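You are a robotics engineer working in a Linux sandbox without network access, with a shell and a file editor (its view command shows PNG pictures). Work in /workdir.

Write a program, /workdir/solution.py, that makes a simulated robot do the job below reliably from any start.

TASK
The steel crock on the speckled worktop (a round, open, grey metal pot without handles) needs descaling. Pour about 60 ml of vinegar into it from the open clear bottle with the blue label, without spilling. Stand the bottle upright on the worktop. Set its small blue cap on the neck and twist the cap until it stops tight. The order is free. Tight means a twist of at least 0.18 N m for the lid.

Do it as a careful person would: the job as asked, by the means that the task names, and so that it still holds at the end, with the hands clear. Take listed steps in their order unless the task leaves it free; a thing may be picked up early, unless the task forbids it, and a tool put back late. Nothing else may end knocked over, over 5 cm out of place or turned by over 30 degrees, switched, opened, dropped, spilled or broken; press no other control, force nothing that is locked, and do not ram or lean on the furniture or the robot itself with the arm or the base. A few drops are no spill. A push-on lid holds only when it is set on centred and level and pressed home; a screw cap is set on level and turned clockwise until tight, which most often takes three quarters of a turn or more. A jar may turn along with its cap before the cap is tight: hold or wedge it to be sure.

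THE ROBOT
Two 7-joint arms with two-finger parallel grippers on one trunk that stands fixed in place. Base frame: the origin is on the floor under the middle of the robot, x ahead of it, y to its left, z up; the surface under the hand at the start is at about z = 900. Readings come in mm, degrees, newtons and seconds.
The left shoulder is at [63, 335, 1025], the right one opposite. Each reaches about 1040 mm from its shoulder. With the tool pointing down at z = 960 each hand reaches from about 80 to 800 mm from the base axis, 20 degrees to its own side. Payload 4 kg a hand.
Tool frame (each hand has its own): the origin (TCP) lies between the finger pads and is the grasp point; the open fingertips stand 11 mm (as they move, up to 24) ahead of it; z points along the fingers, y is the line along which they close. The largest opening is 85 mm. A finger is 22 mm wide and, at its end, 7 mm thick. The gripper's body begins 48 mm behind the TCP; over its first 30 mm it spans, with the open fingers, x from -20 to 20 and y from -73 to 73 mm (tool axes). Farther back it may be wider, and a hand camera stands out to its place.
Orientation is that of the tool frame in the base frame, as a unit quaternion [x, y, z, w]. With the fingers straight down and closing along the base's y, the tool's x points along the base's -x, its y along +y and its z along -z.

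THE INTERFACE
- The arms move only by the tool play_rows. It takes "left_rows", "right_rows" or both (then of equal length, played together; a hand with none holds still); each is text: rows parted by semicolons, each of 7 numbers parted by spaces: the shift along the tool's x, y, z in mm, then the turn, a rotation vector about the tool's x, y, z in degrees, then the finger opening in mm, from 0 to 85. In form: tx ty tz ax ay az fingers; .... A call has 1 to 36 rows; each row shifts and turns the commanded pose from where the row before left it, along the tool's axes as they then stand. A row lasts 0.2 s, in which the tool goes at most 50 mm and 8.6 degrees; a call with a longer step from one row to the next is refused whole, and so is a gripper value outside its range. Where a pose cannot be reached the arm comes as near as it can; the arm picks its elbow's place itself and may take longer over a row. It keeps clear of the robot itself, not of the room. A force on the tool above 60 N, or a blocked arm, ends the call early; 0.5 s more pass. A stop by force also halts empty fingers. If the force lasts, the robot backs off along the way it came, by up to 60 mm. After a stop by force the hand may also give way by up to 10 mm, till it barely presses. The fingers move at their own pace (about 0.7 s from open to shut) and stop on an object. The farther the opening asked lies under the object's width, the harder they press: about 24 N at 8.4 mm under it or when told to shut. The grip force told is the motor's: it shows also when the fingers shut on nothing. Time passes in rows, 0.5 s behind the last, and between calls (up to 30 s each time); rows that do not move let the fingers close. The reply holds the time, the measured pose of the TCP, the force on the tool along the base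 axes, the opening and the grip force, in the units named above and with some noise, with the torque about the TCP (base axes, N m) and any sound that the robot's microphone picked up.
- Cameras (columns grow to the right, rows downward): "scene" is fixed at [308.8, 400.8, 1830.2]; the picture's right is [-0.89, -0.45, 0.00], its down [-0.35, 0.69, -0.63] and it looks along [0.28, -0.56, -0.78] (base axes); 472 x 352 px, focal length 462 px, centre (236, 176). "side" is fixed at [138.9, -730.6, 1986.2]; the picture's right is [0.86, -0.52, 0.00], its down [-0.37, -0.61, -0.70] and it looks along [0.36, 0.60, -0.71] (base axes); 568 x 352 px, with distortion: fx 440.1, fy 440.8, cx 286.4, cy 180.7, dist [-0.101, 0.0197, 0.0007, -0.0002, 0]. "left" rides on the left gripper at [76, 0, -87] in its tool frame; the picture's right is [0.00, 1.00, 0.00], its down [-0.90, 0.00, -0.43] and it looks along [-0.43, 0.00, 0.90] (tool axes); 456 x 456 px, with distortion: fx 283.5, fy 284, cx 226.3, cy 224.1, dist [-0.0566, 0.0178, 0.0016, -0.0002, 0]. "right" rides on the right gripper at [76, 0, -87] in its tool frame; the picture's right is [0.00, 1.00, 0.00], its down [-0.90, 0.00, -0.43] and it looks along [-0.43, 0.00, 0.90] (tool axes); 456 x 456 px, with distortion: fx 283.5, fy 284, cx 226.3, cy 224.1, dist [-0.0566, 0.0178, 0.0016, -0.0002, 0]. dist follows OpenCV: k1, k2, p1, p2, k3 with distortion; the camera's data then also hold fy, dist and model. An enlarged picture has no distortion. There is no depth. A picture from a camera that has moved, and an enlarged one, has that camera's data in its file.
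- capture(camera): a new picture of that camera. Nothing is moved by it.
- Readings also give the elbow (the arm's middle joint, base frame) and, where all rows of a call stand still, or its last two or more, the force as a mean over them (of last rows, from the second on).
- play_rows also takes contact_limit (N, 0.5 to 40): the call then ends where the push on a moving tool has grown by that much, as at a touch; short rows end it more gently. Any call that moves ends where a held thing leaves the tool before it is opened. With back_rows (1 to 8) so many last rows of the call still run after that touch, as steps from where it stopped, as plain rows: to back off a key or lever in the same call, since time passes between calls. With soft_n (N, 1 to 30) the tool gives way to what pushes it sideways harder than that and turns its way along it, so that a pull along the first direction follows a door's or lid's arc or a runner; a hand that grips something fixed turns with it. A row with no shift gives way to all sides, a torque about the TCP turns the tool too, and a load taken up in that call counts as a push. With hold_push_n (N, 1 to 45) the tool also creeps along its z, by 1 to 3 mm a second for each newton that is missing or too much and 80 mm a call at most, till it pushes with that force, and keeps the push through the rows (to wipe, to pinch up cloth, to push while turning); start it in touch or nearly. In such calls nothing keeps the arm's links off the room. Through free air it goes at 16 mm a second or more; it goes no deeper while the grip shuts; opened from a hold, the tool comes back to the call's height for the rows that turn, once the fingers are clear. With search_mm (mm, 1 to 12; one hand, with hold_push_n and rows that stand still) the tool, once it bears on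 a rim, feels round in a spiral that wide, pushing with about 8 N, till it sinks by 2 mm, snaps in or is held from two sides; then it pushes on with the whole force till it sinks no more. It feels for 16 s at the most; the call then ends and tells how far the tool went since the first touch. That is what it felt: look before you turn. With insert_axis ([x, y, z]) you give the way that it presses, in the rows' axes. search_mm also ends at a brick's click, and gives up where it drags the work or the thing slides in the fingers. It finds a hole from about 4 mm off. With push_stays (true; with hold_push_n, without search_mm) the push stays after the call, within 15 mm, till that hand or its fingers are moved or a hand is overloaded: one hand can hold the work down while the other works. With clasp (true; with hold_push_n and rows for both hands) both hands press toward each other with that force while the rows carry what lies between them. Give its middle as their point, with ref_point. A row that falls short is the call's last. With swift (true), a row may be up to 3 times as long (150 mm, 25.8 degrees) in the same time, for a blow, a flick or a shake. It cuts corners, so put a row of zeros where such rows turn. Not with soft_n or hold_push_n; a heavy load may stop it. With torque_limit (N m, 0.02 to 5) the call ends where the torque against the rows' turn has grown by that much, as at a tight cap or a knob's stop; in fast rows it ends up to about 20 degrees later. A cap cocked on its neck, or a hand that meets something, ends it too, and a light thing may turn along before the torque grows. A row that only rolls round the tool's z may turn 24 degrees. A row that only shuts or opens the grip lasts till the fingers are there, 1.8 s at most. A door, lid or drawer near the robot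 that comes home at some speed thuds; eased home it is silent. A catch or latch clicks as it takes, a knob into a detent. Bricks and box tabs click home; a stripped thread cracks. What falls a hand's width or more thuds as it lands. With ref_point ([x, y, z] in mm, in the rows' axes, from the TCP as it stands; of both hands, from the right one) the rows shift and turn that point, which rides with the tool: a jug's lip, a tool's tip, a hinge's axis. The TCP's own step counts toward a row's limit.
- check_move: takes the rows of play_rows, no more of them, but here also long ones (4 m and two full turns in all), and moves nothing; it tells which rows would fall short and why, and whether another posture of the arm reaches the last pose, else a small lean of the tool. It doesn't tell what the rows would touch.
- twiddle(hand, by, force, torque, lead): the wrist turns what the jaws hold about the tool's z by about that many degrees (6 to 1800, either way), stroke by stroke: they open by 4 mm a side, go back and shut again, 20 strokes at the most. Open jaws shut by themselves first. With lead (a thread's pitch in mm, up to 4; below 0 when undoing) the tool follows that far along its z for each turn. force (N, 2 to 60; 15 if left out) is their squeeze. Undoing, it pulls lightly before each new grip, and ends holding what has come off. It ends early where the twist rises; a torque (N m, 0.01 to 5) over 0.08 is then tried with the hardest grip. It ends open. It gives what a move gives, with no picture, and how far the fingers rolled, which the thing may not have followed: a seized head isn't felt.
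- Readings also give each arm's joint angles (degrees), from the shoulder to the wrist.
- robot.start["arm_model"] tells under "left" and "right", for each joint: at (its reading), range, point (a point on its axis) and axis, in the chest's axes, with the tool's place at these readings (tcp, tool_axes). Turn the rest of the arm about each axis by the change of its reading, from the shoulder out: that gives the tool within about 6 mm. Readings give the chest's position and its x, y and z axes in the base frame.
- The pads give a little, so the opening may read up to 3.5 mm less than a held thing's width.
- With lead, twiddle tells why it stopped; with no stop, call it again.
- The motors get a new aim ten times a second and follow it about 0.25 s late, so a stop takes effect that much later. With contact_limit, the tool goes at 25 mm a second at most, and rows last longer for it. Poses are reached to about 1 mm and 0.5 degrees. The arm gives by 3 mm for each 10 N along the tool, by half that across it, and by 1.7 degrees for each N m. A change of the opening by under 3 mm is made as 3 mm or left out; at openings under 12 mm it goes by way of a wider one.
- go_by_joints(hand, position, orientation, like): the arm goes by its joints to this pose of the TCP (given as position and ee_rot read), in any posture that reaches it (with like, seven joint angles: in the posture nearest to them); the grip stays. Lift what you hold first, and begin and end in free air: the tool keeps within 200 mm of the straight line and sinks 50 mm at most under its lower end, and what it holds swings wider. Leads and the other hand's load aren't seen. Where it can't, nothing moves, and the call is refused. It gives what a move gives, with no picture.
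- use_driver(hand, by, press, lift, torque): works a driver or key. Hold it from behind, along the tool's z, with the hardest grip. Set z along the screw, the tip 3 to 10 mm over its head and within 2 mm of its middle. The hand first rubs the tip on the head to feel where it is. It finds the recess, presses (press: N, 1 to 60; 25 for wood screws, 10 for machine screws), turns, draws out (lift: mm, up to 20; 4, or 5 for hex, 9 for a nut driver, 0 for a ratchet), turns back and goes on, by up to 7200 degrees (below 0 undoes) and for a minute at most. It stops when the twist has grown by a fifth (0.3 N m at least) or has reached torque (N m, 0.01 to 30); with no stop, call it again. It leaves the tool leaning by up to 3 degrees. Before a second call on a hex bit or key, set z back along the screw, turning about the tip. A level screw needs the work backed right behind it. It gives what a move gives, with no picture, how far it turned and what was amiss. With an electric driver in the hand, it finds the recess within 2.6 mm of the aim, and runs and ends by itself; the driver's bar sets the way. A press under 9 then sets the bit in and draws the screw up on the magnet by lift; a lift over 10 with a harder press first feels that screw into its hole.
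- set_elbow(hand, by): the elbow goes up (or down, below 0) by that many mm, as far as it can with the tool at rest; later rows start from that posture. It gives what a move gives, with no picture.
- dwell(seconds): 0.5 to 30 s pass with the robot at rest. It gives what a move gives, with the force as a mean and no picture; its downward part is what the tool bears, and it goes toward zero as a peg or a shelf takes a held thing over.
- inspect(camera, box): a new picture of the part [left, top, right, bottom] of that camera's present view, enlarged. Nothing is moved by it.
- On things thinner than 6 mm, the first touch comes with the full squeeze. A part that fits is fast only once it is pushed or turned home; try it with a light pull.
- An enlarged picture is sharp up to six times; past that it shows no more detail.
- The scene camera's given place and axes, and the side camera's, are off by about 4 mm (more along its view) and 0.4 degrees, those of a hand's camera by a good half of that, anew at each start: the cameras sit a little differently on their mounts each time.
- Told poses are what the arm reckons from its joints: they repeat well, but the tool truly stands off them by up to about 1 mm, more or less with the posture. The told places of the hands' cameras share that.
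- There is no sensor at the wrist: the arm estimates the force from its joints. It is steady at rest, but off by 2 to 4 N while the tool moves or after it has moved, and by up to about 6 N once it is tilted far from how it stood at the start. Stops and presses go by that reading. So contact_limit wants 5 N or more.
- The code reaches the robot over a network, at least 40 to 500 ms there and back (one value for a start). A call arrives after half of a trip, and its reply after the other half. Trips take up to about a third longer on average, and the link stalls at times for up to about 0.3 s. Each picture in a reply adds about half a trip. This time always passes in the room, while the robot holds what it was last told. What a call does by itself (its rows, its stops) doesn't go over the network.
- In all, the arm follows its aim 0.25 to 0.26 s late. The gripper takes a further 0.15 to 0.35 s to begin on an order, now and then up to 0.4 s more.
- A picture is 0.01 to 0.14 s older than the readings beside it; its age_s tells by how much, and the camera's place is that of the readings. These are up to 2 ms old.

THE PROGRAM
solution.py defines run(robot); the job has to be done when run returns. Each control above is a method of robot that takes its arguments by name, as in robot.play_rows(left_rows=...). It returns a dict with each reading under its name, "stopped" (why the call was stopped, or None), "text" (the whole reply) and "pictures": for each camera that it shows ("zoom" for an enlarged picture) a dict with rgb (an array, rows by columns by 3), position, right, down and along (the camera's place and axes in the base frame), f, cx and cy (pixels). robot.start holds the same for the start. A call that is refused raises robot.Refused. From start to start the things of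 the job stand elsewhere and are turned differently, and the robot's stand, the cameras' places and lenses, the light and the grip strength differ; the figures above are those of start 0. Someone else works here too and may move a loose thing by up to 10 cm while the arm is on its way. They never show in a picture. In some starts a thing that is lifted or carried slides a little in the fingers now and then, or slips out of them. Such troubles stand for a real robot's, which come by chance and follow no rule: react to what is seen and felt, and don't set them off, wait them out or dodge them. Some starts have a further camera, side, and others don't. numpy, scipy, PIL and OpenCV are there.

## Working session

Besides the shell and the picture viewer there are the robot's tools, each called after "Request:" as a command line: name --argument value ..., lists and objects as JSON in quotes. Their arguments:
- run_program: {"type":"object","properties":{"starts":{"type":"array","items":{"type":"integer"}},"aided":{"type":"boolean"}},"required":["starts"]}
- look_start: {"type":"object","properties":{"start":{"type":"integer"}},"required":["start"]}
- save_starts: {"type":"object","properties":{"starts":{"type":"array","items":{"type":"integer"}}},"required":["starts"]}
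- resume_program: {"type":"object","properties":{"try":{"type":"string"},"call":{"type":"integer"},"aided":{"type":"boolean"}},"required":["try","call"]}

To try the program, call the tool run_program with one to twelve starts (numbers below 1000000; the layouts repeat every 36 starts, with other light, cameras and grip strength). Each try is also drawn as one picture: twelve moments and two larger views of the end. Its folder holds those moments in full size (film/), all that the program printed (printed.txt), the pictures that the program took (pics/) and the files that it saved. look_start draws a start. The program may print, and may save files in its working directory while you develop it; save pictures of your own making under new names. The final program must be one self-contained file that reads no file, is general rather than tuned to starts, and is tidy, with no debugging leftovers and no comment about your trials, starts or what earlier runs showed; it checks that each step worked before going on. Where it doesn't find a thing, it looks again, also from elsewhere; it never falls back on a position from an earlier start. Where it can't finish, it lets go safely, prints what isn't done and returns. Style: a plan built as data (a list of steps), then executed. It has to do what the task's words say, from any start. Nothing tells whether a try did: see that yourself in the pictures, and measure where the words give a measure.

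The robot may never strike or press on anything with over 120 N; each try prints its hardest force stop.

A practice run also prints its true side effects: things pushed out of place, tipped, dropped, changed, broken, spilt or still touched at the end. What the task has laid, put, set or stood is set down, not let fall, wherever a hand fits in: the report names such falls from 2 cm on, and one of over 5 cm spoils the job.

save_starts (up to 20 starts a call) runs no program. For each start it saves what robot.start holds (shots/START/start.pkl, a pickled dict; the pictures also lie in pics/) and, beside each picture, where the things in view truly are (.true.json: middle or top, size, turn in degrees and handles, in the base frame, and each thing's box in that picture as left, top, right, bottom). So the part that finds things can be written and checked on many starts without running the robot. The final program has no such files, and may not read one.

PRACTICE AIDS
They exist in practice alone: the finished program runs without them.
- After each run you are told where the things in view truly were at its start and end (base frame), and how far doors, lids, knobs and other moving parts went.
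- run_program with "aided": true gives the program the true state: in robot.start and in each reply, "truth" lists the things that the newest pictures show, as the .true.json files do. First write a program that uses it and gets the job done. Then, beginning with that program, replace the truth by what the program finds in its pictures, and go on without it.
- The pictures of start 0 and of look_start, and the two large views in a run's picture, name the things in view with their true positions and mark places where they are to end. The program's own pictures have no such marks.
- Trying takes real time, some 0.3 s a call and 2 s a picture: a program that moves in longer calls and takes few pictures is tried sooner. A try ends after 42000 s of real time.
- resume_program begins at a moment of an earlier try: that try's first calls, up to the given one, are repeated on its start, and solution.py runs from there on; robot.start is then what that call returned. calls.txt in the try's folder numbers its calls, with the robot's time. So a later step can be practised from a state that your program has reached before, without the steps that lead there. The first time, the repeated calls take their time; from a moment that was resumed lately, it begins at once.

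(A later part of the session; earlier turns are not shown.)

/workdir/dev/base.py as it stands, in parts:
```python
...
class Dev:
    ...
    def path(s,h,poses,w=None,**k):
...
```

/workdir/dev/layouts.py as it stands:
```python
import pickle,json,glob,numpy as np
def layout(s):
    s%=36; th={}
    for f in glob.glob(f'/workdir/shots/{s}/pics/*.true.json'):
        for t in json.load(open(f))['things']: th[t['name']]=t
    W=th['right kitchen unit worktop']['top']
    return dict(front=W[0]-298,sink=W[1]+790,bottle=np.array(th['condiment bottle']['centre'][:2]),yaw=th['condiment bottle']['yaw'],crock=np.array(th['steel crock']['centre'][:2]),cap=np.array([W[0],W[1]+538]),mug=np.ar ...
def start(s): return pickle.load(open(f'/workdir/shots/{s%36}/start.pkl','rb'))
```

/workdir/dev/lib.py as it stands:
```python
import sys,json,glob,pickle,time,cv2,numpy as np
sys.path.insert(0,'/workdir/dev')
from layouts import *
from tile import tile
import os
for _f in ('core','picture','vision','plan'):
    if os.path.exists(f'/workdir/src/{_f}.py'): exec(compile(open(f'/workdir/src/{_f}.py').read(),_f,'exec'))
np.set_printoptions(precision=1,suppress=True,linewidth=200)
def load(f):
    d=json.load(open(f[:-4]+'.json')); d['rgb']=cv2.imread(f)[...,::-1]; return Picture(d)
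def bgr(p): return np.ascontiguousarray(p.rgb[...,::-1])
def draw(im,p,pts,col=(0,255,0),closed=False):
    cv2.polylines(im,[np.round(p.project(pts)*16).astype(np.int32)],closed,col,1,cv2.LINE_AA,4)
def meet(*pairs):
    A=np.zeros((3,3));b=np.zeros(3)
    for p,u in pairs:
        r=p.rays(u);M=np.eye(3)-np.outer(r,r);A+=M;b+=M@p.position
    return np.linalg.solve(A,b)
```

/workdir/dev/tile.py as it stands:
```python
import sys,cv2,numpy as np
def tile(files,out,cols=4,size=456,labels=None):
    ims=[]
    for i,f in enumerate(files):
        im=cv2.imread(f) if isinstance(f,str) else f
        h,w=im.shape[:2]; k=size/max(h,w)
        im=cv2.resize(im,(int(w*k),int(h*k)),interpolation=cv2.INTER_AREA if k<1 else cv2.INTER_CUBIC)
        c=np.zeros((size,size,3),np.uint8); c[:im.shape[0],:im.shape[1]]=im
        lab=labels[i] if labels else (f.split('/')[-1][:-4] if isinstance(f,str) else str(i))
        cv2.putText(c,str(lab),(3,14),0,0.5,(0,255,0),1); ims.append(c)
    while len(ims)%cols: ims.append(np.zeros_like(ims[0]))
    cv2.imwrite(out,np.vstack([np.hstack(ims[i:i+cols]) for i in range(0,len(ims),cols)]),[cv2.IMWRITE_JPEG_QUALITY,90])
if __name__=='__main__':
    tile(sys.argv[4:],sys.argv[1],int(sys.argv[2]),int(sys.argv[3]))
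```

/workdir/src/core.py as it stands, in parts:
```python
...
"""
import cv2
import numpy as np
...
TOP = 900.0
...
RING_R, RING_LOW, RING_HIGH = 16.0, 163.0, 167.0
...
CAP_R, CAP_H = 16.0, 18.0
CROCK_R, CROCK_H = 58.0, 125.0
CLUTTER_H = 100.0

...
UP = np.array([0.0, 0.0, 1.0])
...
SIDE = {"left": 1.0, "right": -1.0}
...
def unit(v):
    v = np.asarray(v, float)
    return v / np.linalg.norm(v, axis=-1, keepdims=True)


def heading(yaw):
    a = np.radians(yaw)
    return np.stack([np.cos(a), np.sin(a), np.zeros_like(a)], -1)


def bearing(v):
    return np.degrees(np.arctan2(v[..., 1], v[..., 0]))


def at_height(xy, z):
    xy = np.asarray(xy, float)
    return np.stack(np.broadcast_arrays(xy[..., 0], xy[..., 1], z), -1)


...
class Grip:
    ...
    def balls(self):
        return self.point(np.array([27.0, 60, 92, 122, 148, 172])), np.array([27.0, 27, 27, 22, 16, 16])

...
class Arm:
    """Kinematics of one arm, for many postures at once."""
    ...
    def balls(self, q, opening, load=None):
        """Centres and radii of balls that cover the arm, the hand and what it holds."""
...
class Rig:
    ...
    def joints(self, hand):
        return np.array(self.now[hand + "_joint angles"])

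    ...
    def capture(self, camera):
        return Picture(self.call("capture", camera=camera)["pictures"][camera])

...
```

View /workdir/v/a.png

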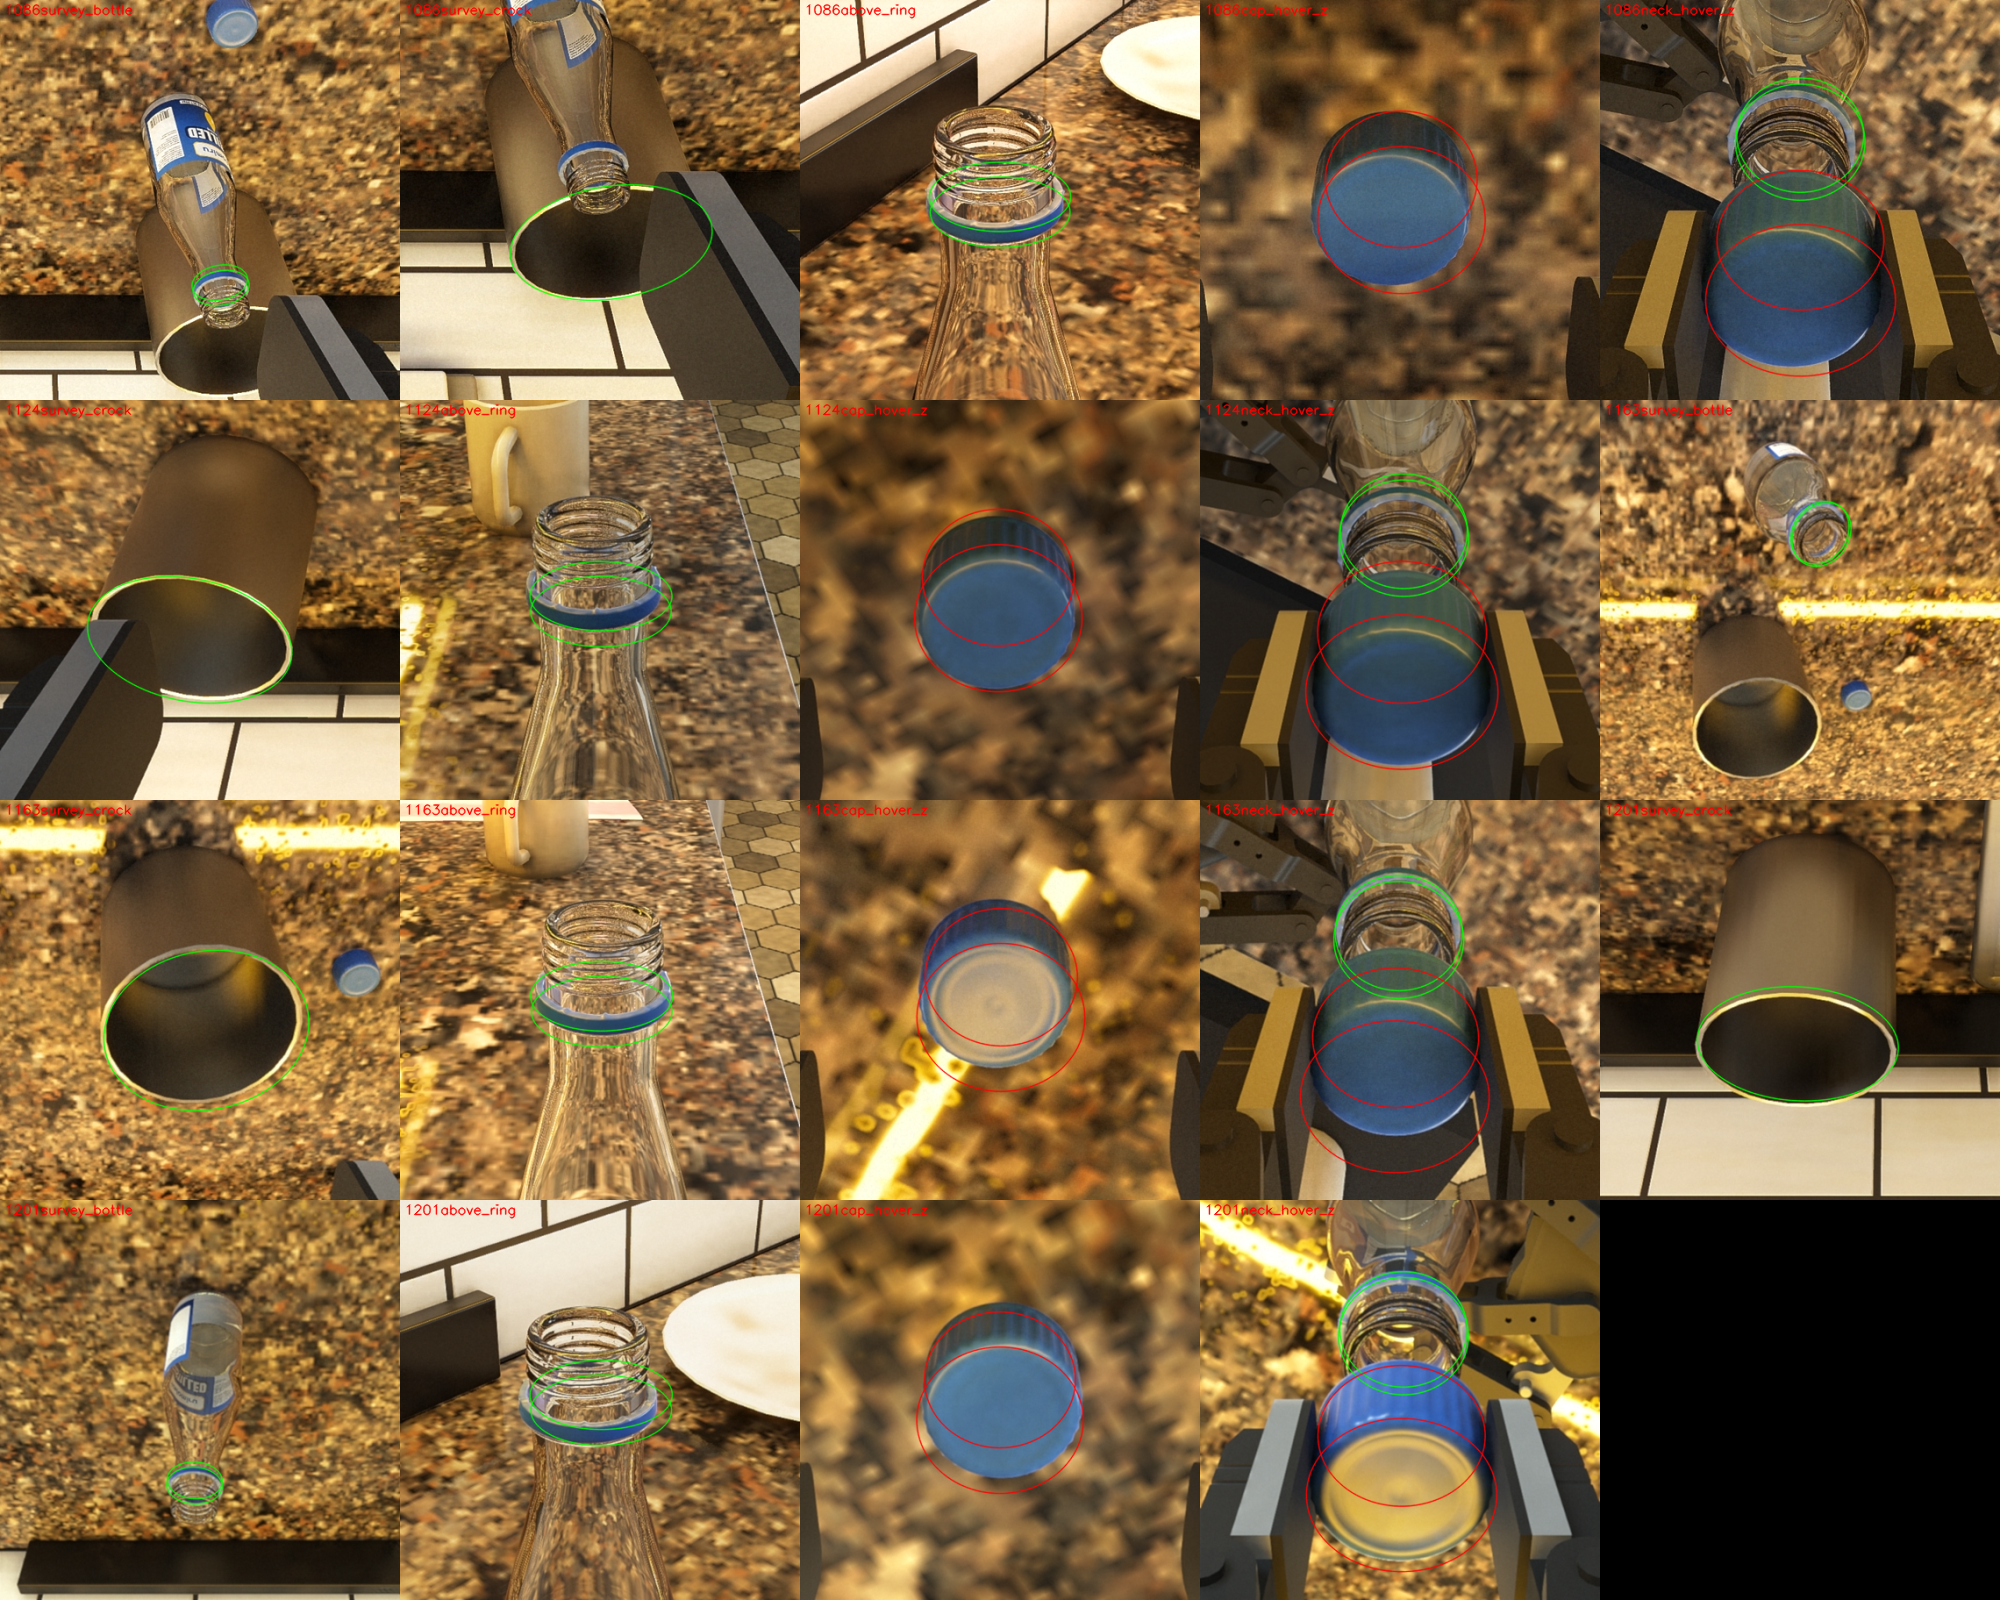

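```bash
cd /workdir; cat > src/picture.py <<'EOF'

# ---------------------------------------------------------------- pictures

def blur(image, sigma):
    return cv2.GaussianBlur(image, (0, 0), sigma)


class Picture:
    """One picture, with the camera that took it and the balls that cover the arms in it."""

    def __init__(self, data, balls=()):
        self.rgb = np.ascontiguousarray(data["rgb"])
        self.position = np.array(data["position"], float)
        self.axes = np.array([data["right"], data["down"], data["along"]], float)
        self.focal = np.array([data["f"], data.get("fy", data["f"])], float)
        self.centre = np.array([data["cx"], data["cy"]], float)
        self.dist = np.array(data.get("dist", np.zeros(5)), float)
        self.size = np.array(self.rgb.shape[1::-1])
        self.balls = balls

    def distort(self, flat):
        k1, k2, p1, p2, k3 = self.dist
        x, y = flat[..., 0], flat[..., 1]
        r2 = np.minimum(x * x + y * y, 2.0)
        grown = 1 + r2 * (k1 + r2 * (k2 + r2 * k3))
        return np.stack([x * grown + 2 * p1 * x * y + p2 * (r2 + 2 * x * x),
                         y * grown + p1 * (r2 + 2 * y * y) + 2 * p2 * x * y], -1)

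    def project(self, points):
        local = (np.asarray(points, float) - self.position) @ self.axes.T
        return self.centre + self.focal * self.distort(local[..., :2] / np.maximum(local[..., 2:], 1e-3))

    def rays(self, pixels):
        seen = (np.asarray(pixels, float) - self.centre) / self.focal
        flat = seen.copy()
        for _ in range(8):
            flat += seen - self.distort(flat)
        return unit(np.concatenate([flat, np.ones_like(flat[..., :1])], -1) @ self.axes)

    def pixel_size(self, points):
        return np.linalg.norm(points - self.position, axis=-1) / self.focal[0]

    def sample(self, channel, points):
        """A channel's values where these points show; NaN outside the picture."""
        pixels = np.moveaxis(self.project(points), -1, 0)[::-1]
        return ndimage.map_coordinates(channel, pixels, order=1, cval=np.nan)

    @cached_property
    def colour(self):
        return np.log(blur(self.rgb.astype(np.float32), 0.7) + 12)

    @cached_property
    def light(self):
        return self.colour[..., :2].mean(-1)

    @cached_property
    def blue(self):
        return self.colour[..., 2] - self.colour[..., 0]

    @cached_property
    def speckle(self):
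        """1 on the speckled worktop, 0 on smooth things."""
        fine = np.abs(self.light - blur(self.light, 2.0))
        fine = ndimage.median_filter(blur(fine, 1.0), 7)
        return np.clip(fine / 0.012 - 1, 0, 1)

    @cached_property
    def unhidden(self):
        """1 where no arm is in the way, else 0."""
        rays = self.rays(np.dstack(np.meshgrid(*(np.arange(2, n, 4) for n in self.size))))
        free = np.ones(rays.shape[:2], bool)
        for centres, radii in self.balls:
            to = centres - self.position
            square = (to ** 2).sum(-1) - radii ** 2
            free &= (rays @ to[square > 0].T < np.sqrt(square[square > 0])).all(-1)
        return cv2.resize(free.astype(np.float32), tuple(self.size))
EOF
sed -i 's/^import cv2$/from functools import cached_property\n\nimport cv2/' src/core.py
cat > dev/pk.py <<'EOF'
from lib import *
_arms={h:Arm(start(0),h) for h in SIDE}
def balls_of(now,arms=_arms):
    out=[]
    for h in SIDE:
        c,r=arms[h].balls(np.array(now[h+'_joint angles']),now[h+'_width']); out.append((c[0],r))
    return out
def pk(run):
    out=[]
    for d in pickle.load(open(f'/workdir/{run}/pics.pkl','rb')):
        p=Picture.__new__(Picture); p.__dict__.update(d['pic']); p.balls=balls_of(d['now']); d['p']=p; out.append(d)
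    return out
def shots(s):
    st=start(s); arms={h:Arm(st,h) for h in SIDE}
    return {c:Picture(d,balls_of(st,arms)) for c,d in st['pictures'].items()}
RUNS=sorted(os.path.dirname(f)[9:] for f in glob.glob('/workdir/runs/015_*/pics.pkl'))
def sheet(ims,out,cols,size=None,labels=None):
    size=size or 456
    ims=[cv2.resize(i,(size,int(size*i.shape[0]/i.shape[1])),interpolation=cv2.INTER_AREA if size<i.shape[1] else cv2.INTER_CUBIC) for i in ims]
    H=max(i.shape[0] for i in ims); rows=-(-len(ims)//cols)
    S=np.zeros((rows*H,cols*size,3),np.uint8)
    for k,i in enumerate(ims):
        if i.ndim==2: i=np.dstack([i]*3)
        i=i.copy()
        if labels: cv2.putText(i,str(labels[k]),(4,14),0,0.45,(0,0,255),1,cv2.LINE_AA)
        S[k//cols*H:k//cols*H+i.shape[0],k%cols*size:(k%cols+1)*size]=i
    cv2.imwrite(out,S)
def g8(a,lo=0,hi=1): return np.clip((np.nan_to_num(a)-lo)/(hi-lo)*255,0,255).astype(np.uint8)
def circle(c,r,n=90): return c+heading(np.linspace(0,360,n))*r
if __name__=='__main__':
    tags=sys.argv[4:]; ims=[];lab=[]
    for r in RUNS:
        for d in pk(r):
            if d['tag'] in tags: ims.append(bgr(d['p'])); lab.append(f"{r[14:]} {d['tag']} {d['cam']}")
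    sheet(ims,sys.argv[1],int(sys.argv[2]),int(sys.argv[3]),lab); print(len(ims))
EOF
cd dev; python - <<'EOF'
from pk import *
ims=[]
ps=[*shots(4).values(),shots(24)['right'],[d['p'] for d in pk(RUNS[7]) if d['tag']=='survey'][0]]
for p in ps:
    fine=ndimage.median_filter(blur(np.abs(p.light-blur(p.light,2.0)),1.0),7)
    ims+=[(bgr(p)*(0.5+0.5*p.unhidden[...,None])).astype(np.uint8),g8(p.blue,-1,0.6),g8(fine,0,0.08)]
sheet(ims,'../v/a.png',6,330)
EOF
```

```text
(no output)
```

View /workdir/v/a.png

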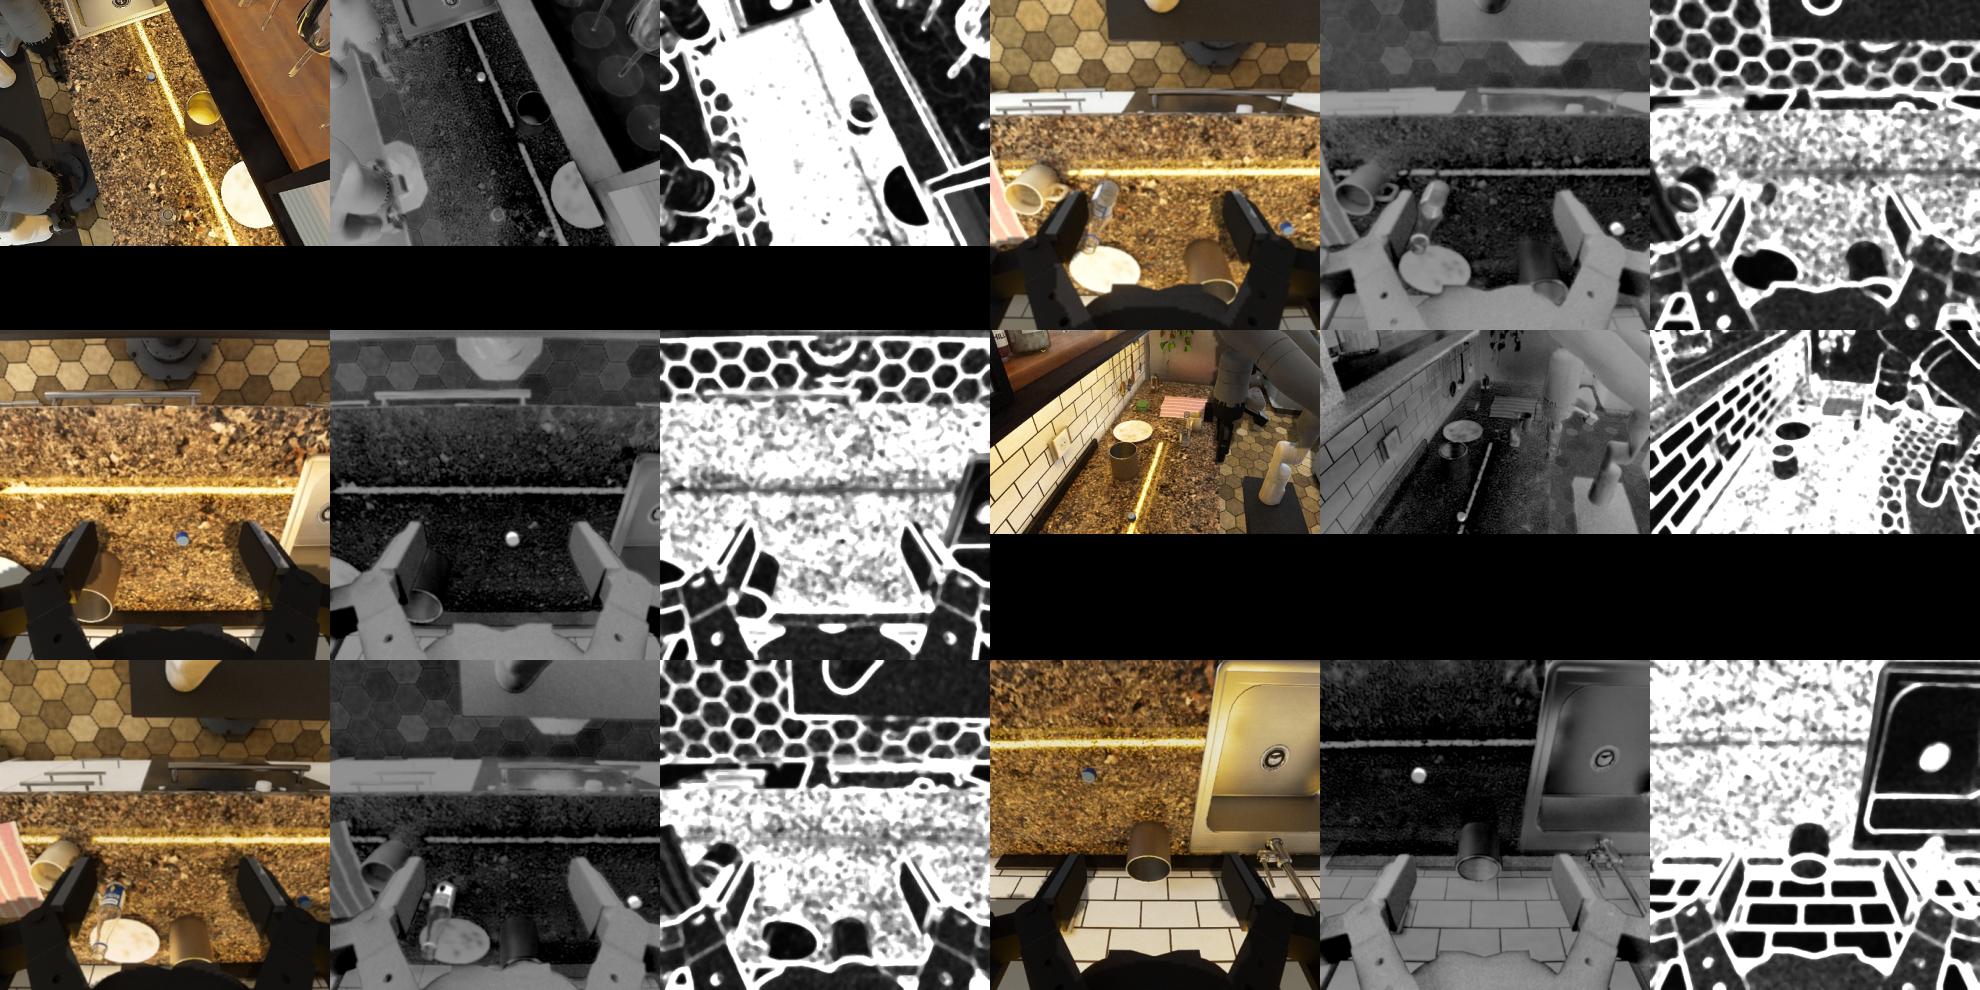

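```bash
cd /workdir/dev; python - <<'EOF'
from pk import *
def spk(p):
    gy,gx=np.gradient(p.light)
    a,b,c=(blur(v,1.5) for v in (gx*gx,gy*gy,gx*gy))
    return np.sqrt(np.maximum((a+b)/2-np.sqrt((a-b)**2/4+c*c),0))
ims=[];lab=[]
G=at_height(np.dstack(np.meshgrid(np.arange(1000,150,-4),np.arange(600,-750,-4),indexing='ij')),900.)
for r in RUNS[2:9:2]:
    ps=[d['p'] for d in pk(r) if d['tag'] in('start','survey')]
    for p in ps:
        m=p.sample(spk(p)*p.unhidden,G); ims.append(g8(m,0,0.06)); lab.append(r[14:])
        w=m[(G[...,0]>450)&(G[...,0]<650)&(np.abs(G[...,1])<150)]; print(np.nanpercentile(w,[5,25,50,90])*1000, np.percentile(spk(p)[p.unhidden<0.5],[25,50,75])*1000)
sheet(ims,'../v/a.png',4,480,lab)
EOF
```

```text
[ 0.  26.2 41.5 74.7] [ 3.8  5.3 12.1]
[ 0.   5.5 21.5 58.9] [ 8.7 11.3 17.8]
[ 2.8 29.8 46.3 78. ] [ 4.3  6.1 12.3]
[ 6.9 23.2 38.1 68.3] [ 9.4 12.3 17.1]
[ 0.  11.1 34.3 67.9] [ 4.4  6.3 14.6]
[ 0.  24.5 36.3 66.3] [ 4.5  6.4 14.7]
[17.3 34.3 46.2 76.9] [ 5.4  7.4 13.8]
[15.1 32.2 43.2 72.1] [ 5.   7.1 13. ]
[ 0.   6.4 47.9 85.9] [ 5.2  8.9 25.6]
[ 0.   8.6 50.3 91.4] [ 9.4 12.7 26.5]
[ 0.   0.  43.2 84.2] [ 3.8  8.4 35.9]
[24.8 43.8 57.7 94.6] [10.9 14.5 20.9]
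[ 0.  28.2 52.  92.2] [ 4.3  6.7 20. ]
[ 0.  23.2 40.3 71.6] [ 4.2  6.1 13.5]
[17.2 44.5 59.7 95.5] [ 5.1  7.5 17.9]
[15.3 32.  43.  73.4] [ 4.5  6.3 12.2]
```

View /workdir/v/a.png

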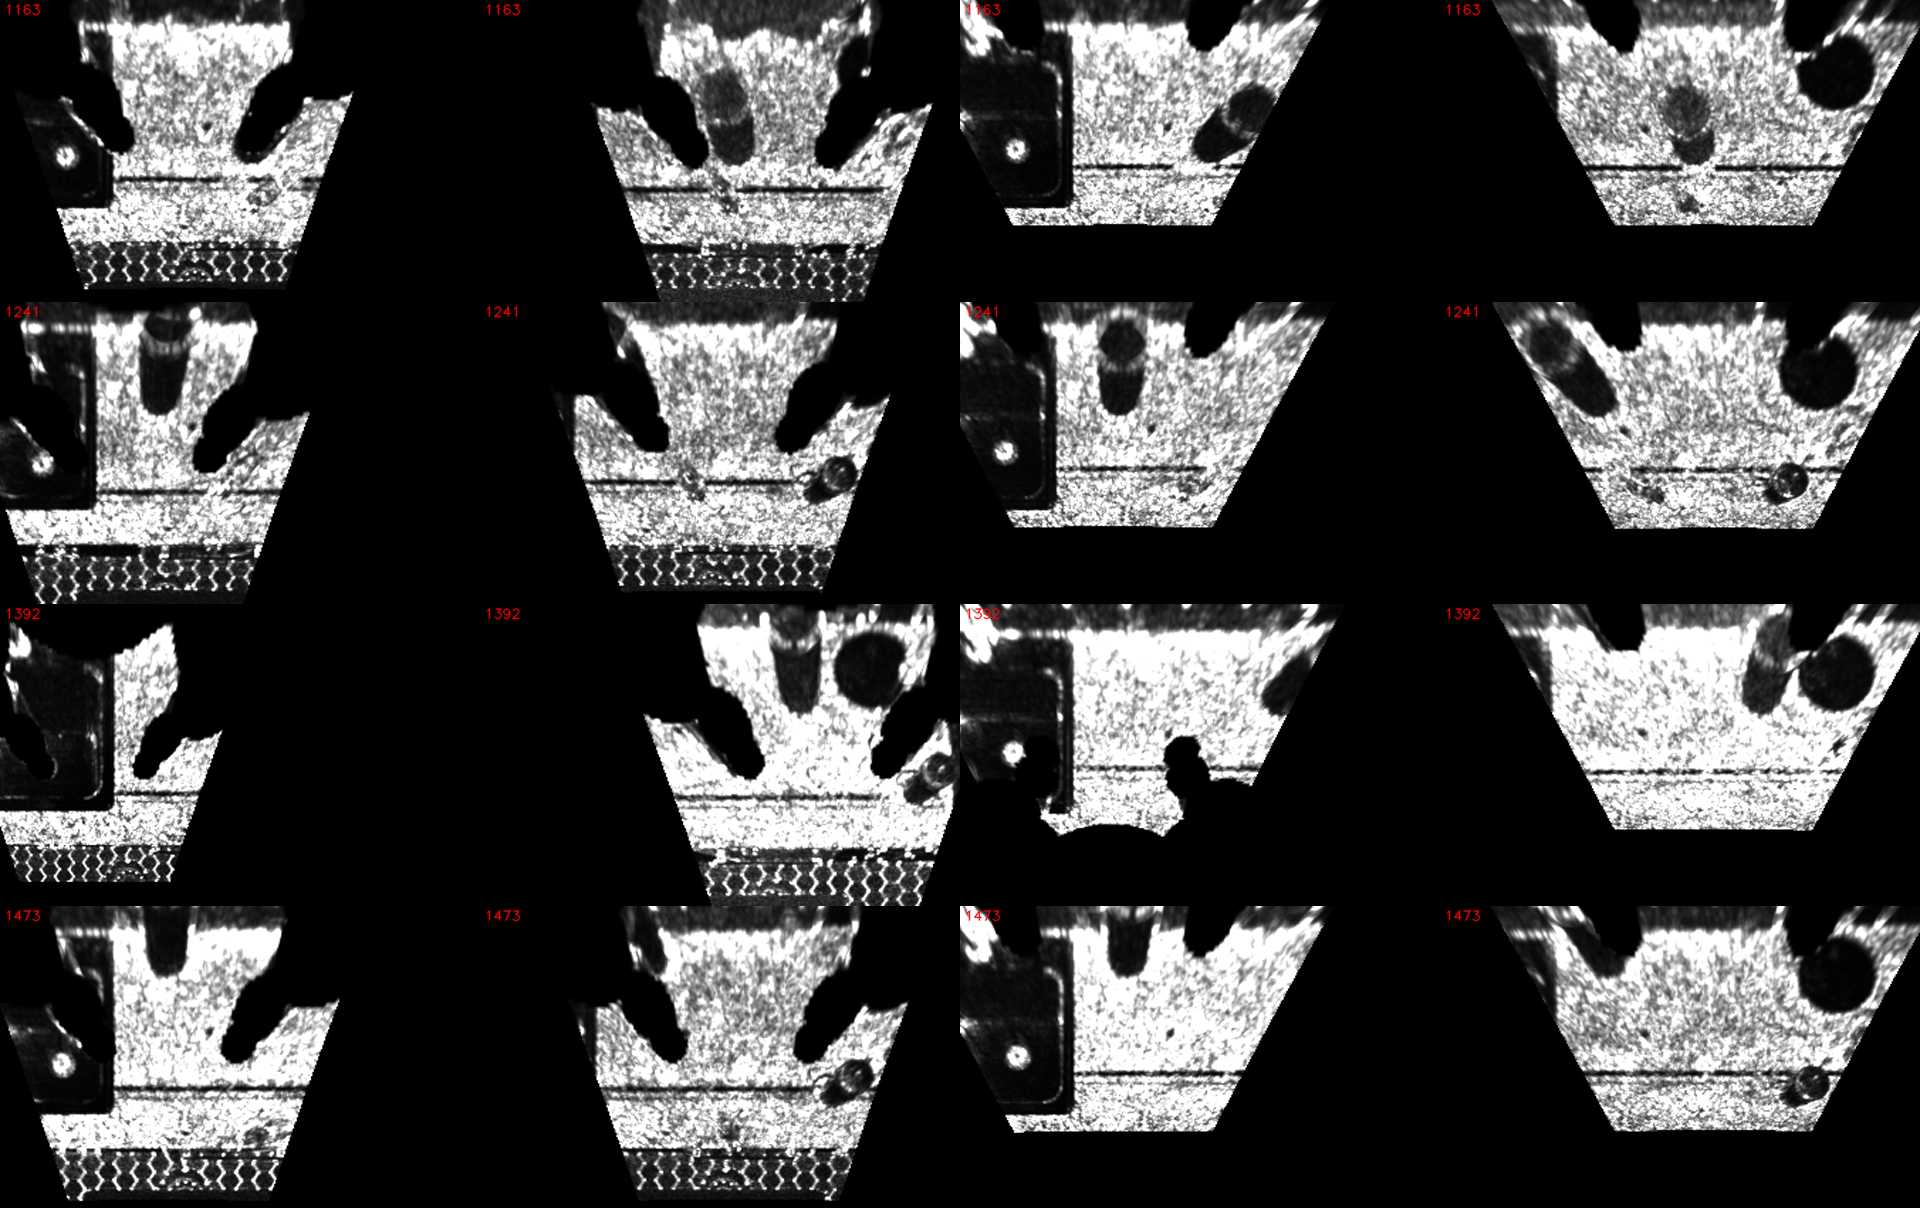

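```bash
cd /workdir; python - <<'EOF'
s=open('src/picture.py').read()
a=s.index('    @cached_property\n    def speckle'); b=s.index('    @cached_property\n    def unhidden')
s=s[:a]+'''    @cached_property
    def speckle(self):
        """Contrast in all directions at once: near 1 on the worktop, near 0 on plain things."""
        down, right = np.gradient(np.log(np.exp(self.light) + 50))
        a, b, c = (blur(v, 1.5) for v in (right * right, down * down, right * down))
        least = np.sqrt(np.maximum((a + b) / 2 - np.hypot((a - b) / 2, c), 0))
        return np.minimum(least / np.percentile(least, 80), 1)

'''+s[b:]
open('src/picture.py','w').write(s)
EOF
cat > src/vision.py <<'EOF'


def grid(centre, reach, step):
    """Points on a grid round a centre, out to `reach` along each of the three axes."""
    lines = [np.arange(-int(r / step), int(r / step) + 1) * step for r in reach]
    return centre + np.stack(np.meshgrid(*lines, indexing="ij"), -1).reshape(-1, 3)


def round_about(picture, feet, angles, radius, height):
    """Points round upright axes, at angles that count from the side facing the camera."""
    toward = bearing(picture.position - feet)[:, None] + angles
    return feet[:, None] + heading(toward) * radius + np.multiply.outer(height, UP)


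def contrast(picture, channel, inner, outer, scale):
    """For each pair of points, 1 if the channel is clearly higher at the inner one."""
    step = np.tanh((picture.sample(channel, inner) - picture.sample(channel, outer)) / scale)
    return np.nan_to_num(step * picture.sample(picture.unhidden, inner))


def cap_score(picture, feet, margin):
    """How much of the outline of a blue cap shows at each of these places."""
    angles = np.arange(-172.5, 180, 15)
    near = np.abs(angles) < 90

    def outline(grown):
        return round_about(picture, feet, angles, CAP_R + grown, np.where(near, -grown, CAP_H - 1 + grown))

    inner = outline(-margin)
    blue = np.nan_to_num(np.clip(picture.sample(picture.blue, inner) * 3 + 1.3, 0, 1))
    return (contrast(picture, picture.blue, inner, outline(margin), 0.4) * blue).mean(-1)


def bottle_score(picture, feet, margin):
    """How much of the blue ring on a bottle's neck shows at each of these places."""
    angles = np.arange(-105, 106, 15)

    def ring(grown, height):
        return round_about(picture, feet, angles, RING_R + grown, height)

    inset = min(margin, 1.5)
    outer_side = contrast(picture, picture.blue, ring(-inset / 2, RING_LOW + inset), ring(margin, RING_LOW - margin), 0.4)
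    inner_side = contrast(picture, picture.blue, ring(0, RING_HIGH - 1), ring(-2.5 - margin, RING_HIGH + margin), 0.4)
    return (2 * outer_side + inner_side).mean(-1) / 3


def crock_score(picture, feet, margin):
    """How much of a crock's bright rim, with plain steel on both sides, shows at each of these places."""
    angles = np.arange(-172.5, 180, 15)
    near = np.abs(angles) < 90

    def rim(grown, lower=0.0):
        return round_about(picture, feet, angles, CROCK_R - 1.5 + grown, CROCK_H - lower)

    gap = 2 + 2 * margin
    shine = np.max([contrast(picture, picture.light, rim(off), rim(-gap), 0.4) for off in (-margin / 2, 0, margin / 2)], 0)
    line = np.minimum(shine, np.where(near, contrast(picture, picture.light, rim(0), rim(1, gap + 2), 0.4), 1))
    plain = np.concatenate([rim(-25), rim(0, 45)[:, near]], 1)
    rough = np.nan_to_num(picture.sample(picture.speckle, plain), nan=0.5).mean(-1)
    return (shine + line).mean(-1) / 2 * np.clip(1.5 - 1.5 * rough, 0, 1)


SCORE = {"bottle": bottle_score, "crock": crock_score, "cap": cap_score}


def fit(picture, name, foot, reach, step):
    """The best place for a thing near a guess, and its score."""
    finest = float(picture.pixel_size(foot + UP * SIZE[name][1]))
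    while True:
        feet = grid(foot, reach, step)
        scores = SCORE[name](picture, feet, max(step * 0.7, 1.5 * finest, 0.5))
        foot = feet[np.argmax(scores)]
        if step < max(finest, 0.3):
            return foot, scores.max()
        reach, step = np.minimum(reach, 1.5 * step), step / 2


def guesses(picture, name, centre, reach, count=3):
    """The likeliest places of a thing on the worktop, best first."""
    feet = grid(at_height(centre, TOP), (*reach, 0), 4)
    tops = feet + UP * SIZE[name][1]
    feet = feet[picture.sample(picture.unhidden, tops) > 0]
    scores, found = SCORE[name](picture, feet, 3.0), []
    while len(found) < 2 * count and len(feet):
        best = feet[np.argmax(scores)]
        found.append(fit(picture, name, best, (6, 6, 0), 2))
        apart = np.linalg.norm(feet - best, axis=1) > 25
        feet, scores = feet[apart], scores[apart]
    return sorted(found, key=lambda guess: -guess[1])[:count]
EOF
sed -i 's/^RING_R, RING_LOW, RING_HIGH = .*/RING_R, RING_LOW, RING_HIGH = 15.7, 163.0, 167.5/; s/^CAP_R, CAP_H = .*/CAP_R, CAP_H = 15.7, 18.0/; s/^CLUTTER_H = 100.0/SIZE = {"bottle": (BOTTLE_R, BOTTLE_H), "crock": (CROCK_R, CROCK_H), "cap": (CAP_R, CAP_H)}/' src/core.py
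cat > dev/v1.py <<'EOF'
from pk import *
N={'bottle':'condiment bottle','crock':'steel crock','cap':'lid'}
names=sys.argv[1].split(','); tags=sys.argv[2].split(',')
for name in names:
  print(name)
  for r in RUNS:
    row=[]
    for d in pk(r):
        if d['tag'] not in tags or N[name] not in d['T']: continue
        p=d['p']; t=np.array(d['T'][N[name]]['centre'][:2]); t0=time.time()
        gs=guesses(p,name,np.array([600,-100]),(330,600),4)
        vis=p.sample(p.unhidden,at_height(t,900+SIZE[name][1])[None])[0]>0
        good=[(i,g) for i,g in enumerate(gs) if np.linalg.norm(g[0][:2]-t)<14]; bad=[g for g in gs if np.linalg.norm(g[0][:2]-t)>=14]
        row.append((f"#{good[0][0]} {good[0][1][1]:.2f} e{np.linalg.norm(good[0][1][0][:2]-t):2.0f}" if good else ('MISS       ' if vis else '-          '))+f" /{bad[0][1] if bad else 0:.2f}")
    print(r[14:],' | '.join(row),'%.1fs'%(time.time()-t0))
EOF
cd dev; python v1.py bottle,crock,cap start,survey
```

```text
bottle
1086 #0 0.79 e 6 /0.48 | #0 0.78 e 5 /0.43 | #0 0.80 e 9 /0.52 | #0 0.79 e 4 /0.43 0.2s
1124 #0 0.72 e 3 /0.41 | #0 0.80 e 3 /0.42 | #0 0.65 e 4 /0.50 | -           /0.38 0.2s
1163 #0 0.77 e 3 /0.39 | #0 0.78 e 4 /0.41 | -           /0.55 | #0 0.75 e 3 /0.42 0.2s
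1201 -           /0.44 | #0 0.78 e 7 /0.47 | -           /0.53 | #0 0.67 e 2 /0.41 0.2s
1241 #0 0.72 e 7 /0.39 | #0 0.76 e 2 /0.45 | #0 0.81 e 6 /0.54 | #0 0.80 e 4 /0.43 0.2s
1317 #0 0.85 e 1 /0.38 | #0 0.71 e 2 /0.41 | -           /0.43 | -           /0.37 0.2s
1392 -           /0.37 | #1 0.42 e 7 /0.43 | -           /0.48 | -           /0.49 0.2s
1430 #0 0.84 e 2 /0.45 | #0 0.67 e 2 /0.37 | -           /0.49 | -           /0.38 0.2s
1473 -           /0.40 | #0 0.67 e 2 /0.38 | -           /0.52 | -           /0.40 0.2s
1510 -           /0.52 | -           /0.52 | -           /0.48 | #0 0.74 e 3 /0.37 0.3s
crock
1086 #0 0.67 e 5 /0.30 | #0 0.35 e 1 /0.30 | -           /0.34 | #0 0.47 e 2 /0.37 0.8s
1124 #0 0.38 e 7 /0.25 | #0 0.95 e 1 /0.33 | #0 0.64 e 3 /0.29 | -           /0.34 0.8s
1163 -           /0.24 | #0 0.89 e 9 /0.20 | #0 0.66 e 7 /0.32 | #0 0.86 e 6 /0.29 0.8s
1201 -           /0.29 | -           /0.32 | #0 0.95 e 4 /0.37 | #0 0.43 e 4 /0.32 0.8s
1241 #0 0.57 e 2 /0.28 | -           /0.32 | #0 0.91 e 2 /0.38 | #0 0.92 e 4 /0.32 0.8s
1317 #0 0.30 e 6 /0.28 | #0 0.46 e 7 /0.27 | -           /0.37 | #0 0.51 e 8 /0.25 0.8s
1392 -           /0.22 | #0 0.46 e 3 /0.28 | -           /0.35 | #0 0.65 e 4 /0.31 0.8s
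1430 #0 0.25 e 5 /0.25 | -           /0.33 | #0 0.97 e 3 /0.37 | #0 0.81 e 1 /0.26 0.8s
1473 -           /0.35 | -           /0.25 | #0 0.94 e 4 /0.40 | -           /0.29 0.8s
1510 #0 0.89 e 0 /0.30 | -           /0.24 | #0 0.89 e 2 /0.27 | #0 0.89 e 2 /0.37 0.9s
cap
1086 #0 0.88 e 4 /0.49 | #3 0.57 e 5 /0.71 | #0 0.98 e 5 /0.73 | #0 0.98 e 2 /0.59 0.3s
1124 -           /0.42 | #0 0.98 e 1 /0.56 | #0 0.98 e 1 /0.31 | #0 0.97 e 3 /0.50 0.3s
1163 #0 0.98 e 3 /0.60 | -           /0.51 | #0 0.96 e 4 /0.54 | #0 0.97 e10 /0.52 0.3s
1201 #2 0.37 e 6 /0.47 | #0 0.98 e 0 /0.54 | #0 0.98 e 5 /0.44 | #0 0.98 e 2 /0.63 0.3s
1241 #0 0.98 e 4 /0.58 | #1 0.48 e 1 /0.54 | #0 0.97 e 3 /0.54 | #0 0.99 e 3 /0.52 0.3s
1317 -           /0.53 | #0 0.98 e 6 /0.49 | #0 0.98 e 6 /0.27 | #0 0.97 e 5 /0.51 0.3s
1392 -           /0.34 | #0 0.95 e 9 /0.55 | #0 0.97 e 6 /0.35 | #0 0.99 e 5 /0.76 0.3s
1430 #0 0.97 e 4 /0.42 | #0 0.75 e 4 /0.37 | #0 0.97 e 1 /0.36 | #0 0.97 e 2 /0.42 0.3s
1473 #0 0.98 e 3 /0.46 | #0 0.65 e 6 /0.33 | #0 0.98 e 4 /0.37 | #0 0.98 e 4 /0.52 0.3s
1510 #0 0.97 e 2 /0.61 | -           /0.90 | #0 0.97 e 4 /0.45 | -           /0.62 0.3s
```

```bash
cd /workdir/dev; python v1.py bottle survey_bottle,survey_cap,survey_crock,above,above_ring,neck_hover,neck_hover_z;  python v1.py crock survey_crock,survey_bottle,watch,watch_z,above; python v1.py cap survey_cap,survey_bottle,cap_above,cap_hover,cap_hover_z,watch
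```

```text
bottle
1086 #0 0.80 e 5 /0.44 | #0 0.80 e 5 /0.22 | -           /0.24 | #0 0.77 e 2 /0.46 | #0 0.78 e 2 /0.28 | #0 0.50 e 2 /0.28 | #0 0.50 e 2 /0.23 0.0s
1124 -           /0.25 | -           /0.24 | #0 0.77 e 7 /0.46 | #0 0.79 e 7 /0.25 | #0 0.48 e 3 /0.30 | #0 0.56 e 3 /0.22 0.0s
1163 -           /0.25 | #0 0.82 e 2 /0.33 | -           /0.29 | #0 0.76 e 6 /0.46 | #0 0.79 e 5 /0.28 | #1 0.31 e 1 /0.40 | #0 0.35 e 2 /0.25 0.0s
1201 -           /0.25 | #0 0.81 e 3 /0.28 | -           /0.21 | #0 0.75 e 3 /0.43 | #0 0.76 e 3 /0.25 | MISS        /0.35 | #2 0.26 e 1 /0.35 0.0s
1241 -           /0.23 | -           /0.26 | #0 0.87 e 5 /0.42 | #0 0.81 e 7 /0.44 | #0 0.84 e 6 /0.28 0.0s
1317 -           /0.23 | -           /0.19 | #0 0.77 e 8 /0.43 | #0 0.82 e 7 /0.32 | #0 0.41 e 3 /0.24 | #0 0.47 e 3 /0.24 0.0s
1392 -           /0.22 | -           /0.26 | #0 0.69 e 2 /0.54 | #0 0.68 e 1 /0.37 0.0s
1430 -           /0.25 | -           /0.24 | #0 0.73 e 6 /0.52 | #0 0.73 e 6 /0.28 | #0 0.38 e 3 /0.33 | #0 0.51 e 2 /0.23 0.0s
1473 -           /0.23 | -           /0.24 | #0 0.79 e 4 /0.51 | #0 0.81 e 3 /0.41 | #0 0.46 e 2 /0.29 | #0 0.57 e 2 /0.24 0.0s
1510 -           /0.24 | -           /0.25 | #0 0.84 e 3 /0.37 | #0 0.59 e11 /0.49 | #0 0.66 e11 /0.29 | #0 0.31 e 2 /0.27 | #0 0.36 e 2 /0.21 0.0s
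crock
1086 -           /0.25 | #0 0.41 e 1 /0.21 | #0 0.94 e 3 /0.27 | #0 0.43 e 1 /0.31 | #0 0.50 e 1 /0.23 0.3s
1124 #0 0.66 e 3 /0.30 | -           /0.35 | #0 0.38 e 1 /0.27 | #0 0.61 e 1 /0.29 0.3s
1163 #0 0.84 e 6 /0.19 | #0 0.73 e 6 /0.22 | #0 0.56 e 2 /0.23 | #0 0.82 e 4 /0.31 | #0 0.85 e 4 /0.36 0.3s
1201 #0 0.98 e 5 /0.22 | -           /0.17 | -           /0.28 | MISS        /0.27 | #0 0.44 e 5 /0.26 0.3s
1241 #0 0.96 e 3 /0.24 | -           /0.20 | -           /0.24 | #0 0.59 e 4 /0.36 | #0 0.70 e 2 /0.32 0.3s
1317 #0 0.39 e 6 /0.19 | -           /0.29 | #0 0.31 e10 /0.27 | #0 0.53 e 8 /0.16 0.2s
1392 #0 0.65 e 4 /0.22 | -           /0.23 0.3s
1430 #0 0.99 e 3 /0.30 | -           /0.22 | #3 0.20 e 2 /0.33 | #0 0.54 e 3 /0.24 0.3s
1473 #0 0.98 e 3 /0.20 | -           /0.33 | MISS        /0.29 | #0 0.51 e 1 /0.18 0.2s
1510 #0 0.93 e 2 /0.26 | -           /0.18 | -           /0.27 | MISS        /0.34 | #0 0.51 e11 /0.30 0.3s
cap
1086 #0 0.74 e 1 /0.42 | #0 0.97 e 1 /0.17 | #0 0.98 e 3 /0.56 | #0 0.87 e 2 /0.21 | #0 0.84 e 2 /0.11 | #0 0.83 e 2 /0.12 0.0s
1124 #0 0.94 e 2 /0.15 | #0 0.98 e 1 /0.52 | #0 0.77 e 1 /0.21 | #0 0.78 e 1 /0.10 | #0 0.74 e 1 /0.10 0.0s
1163 #0 0.61 e 5 /0.19 | #0 0.94 e 8 /0.28 | MISS        /0.37 | #0 0.69 e 5 /0.18 | #0 0.46 e 3 /0.14 | #0 0.41 e 3 /0.17 0.0s
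1201 -           /0.49 | #0 0.97 e 3 /0.19 | #0 0.99 e 2 /0.56 | #0 0.83 e 3 /0.62 | #0 0.91 e 3 /0.57 | #0 0.89 e 3 /0.11 0.0s
1241 #0 0.81 e 3 /0.16 | #0 0.98 e 4 /0.45 | #0 0.94 e 8 /0.46 0.3s
1317 #0 0.89 e 4 /0.18 | #0 0.99 e 8 /0.40 | #0 0.77 e 4 /0.14 | #0 0.61 e 3 /0.18 | #0 0.64 e 4 /0.10 0.0s
1392 #0 0.78 e 8 /0.16 0.0s
1430 #0 0.79 e 2 /0.19 | #0 0.99 e 3 /0.50 | #0 0.73 e 2 /0.35 | #0 0.73 e 2 /0.13 | #0 0.67 e 2 /0.09 0.0s
1473 #0 0.96 e 3 /0.20 | #0 0.99 e 2 /0.48 | #0 0.53 e 3 /0.17 | #0 0.66 e 1 /0.10 | #0 0.51 e 2 /0.09 0.0s
1510 #0 0.95 e 2 /0.18 | -           /0.47 | #0 0.98 e 7 /0.73 | #0 0.88 e 4 /0.23 | #0 0.75 e 4 /0.15 | #0 0.63 e 3 /0.14 0.0s
```

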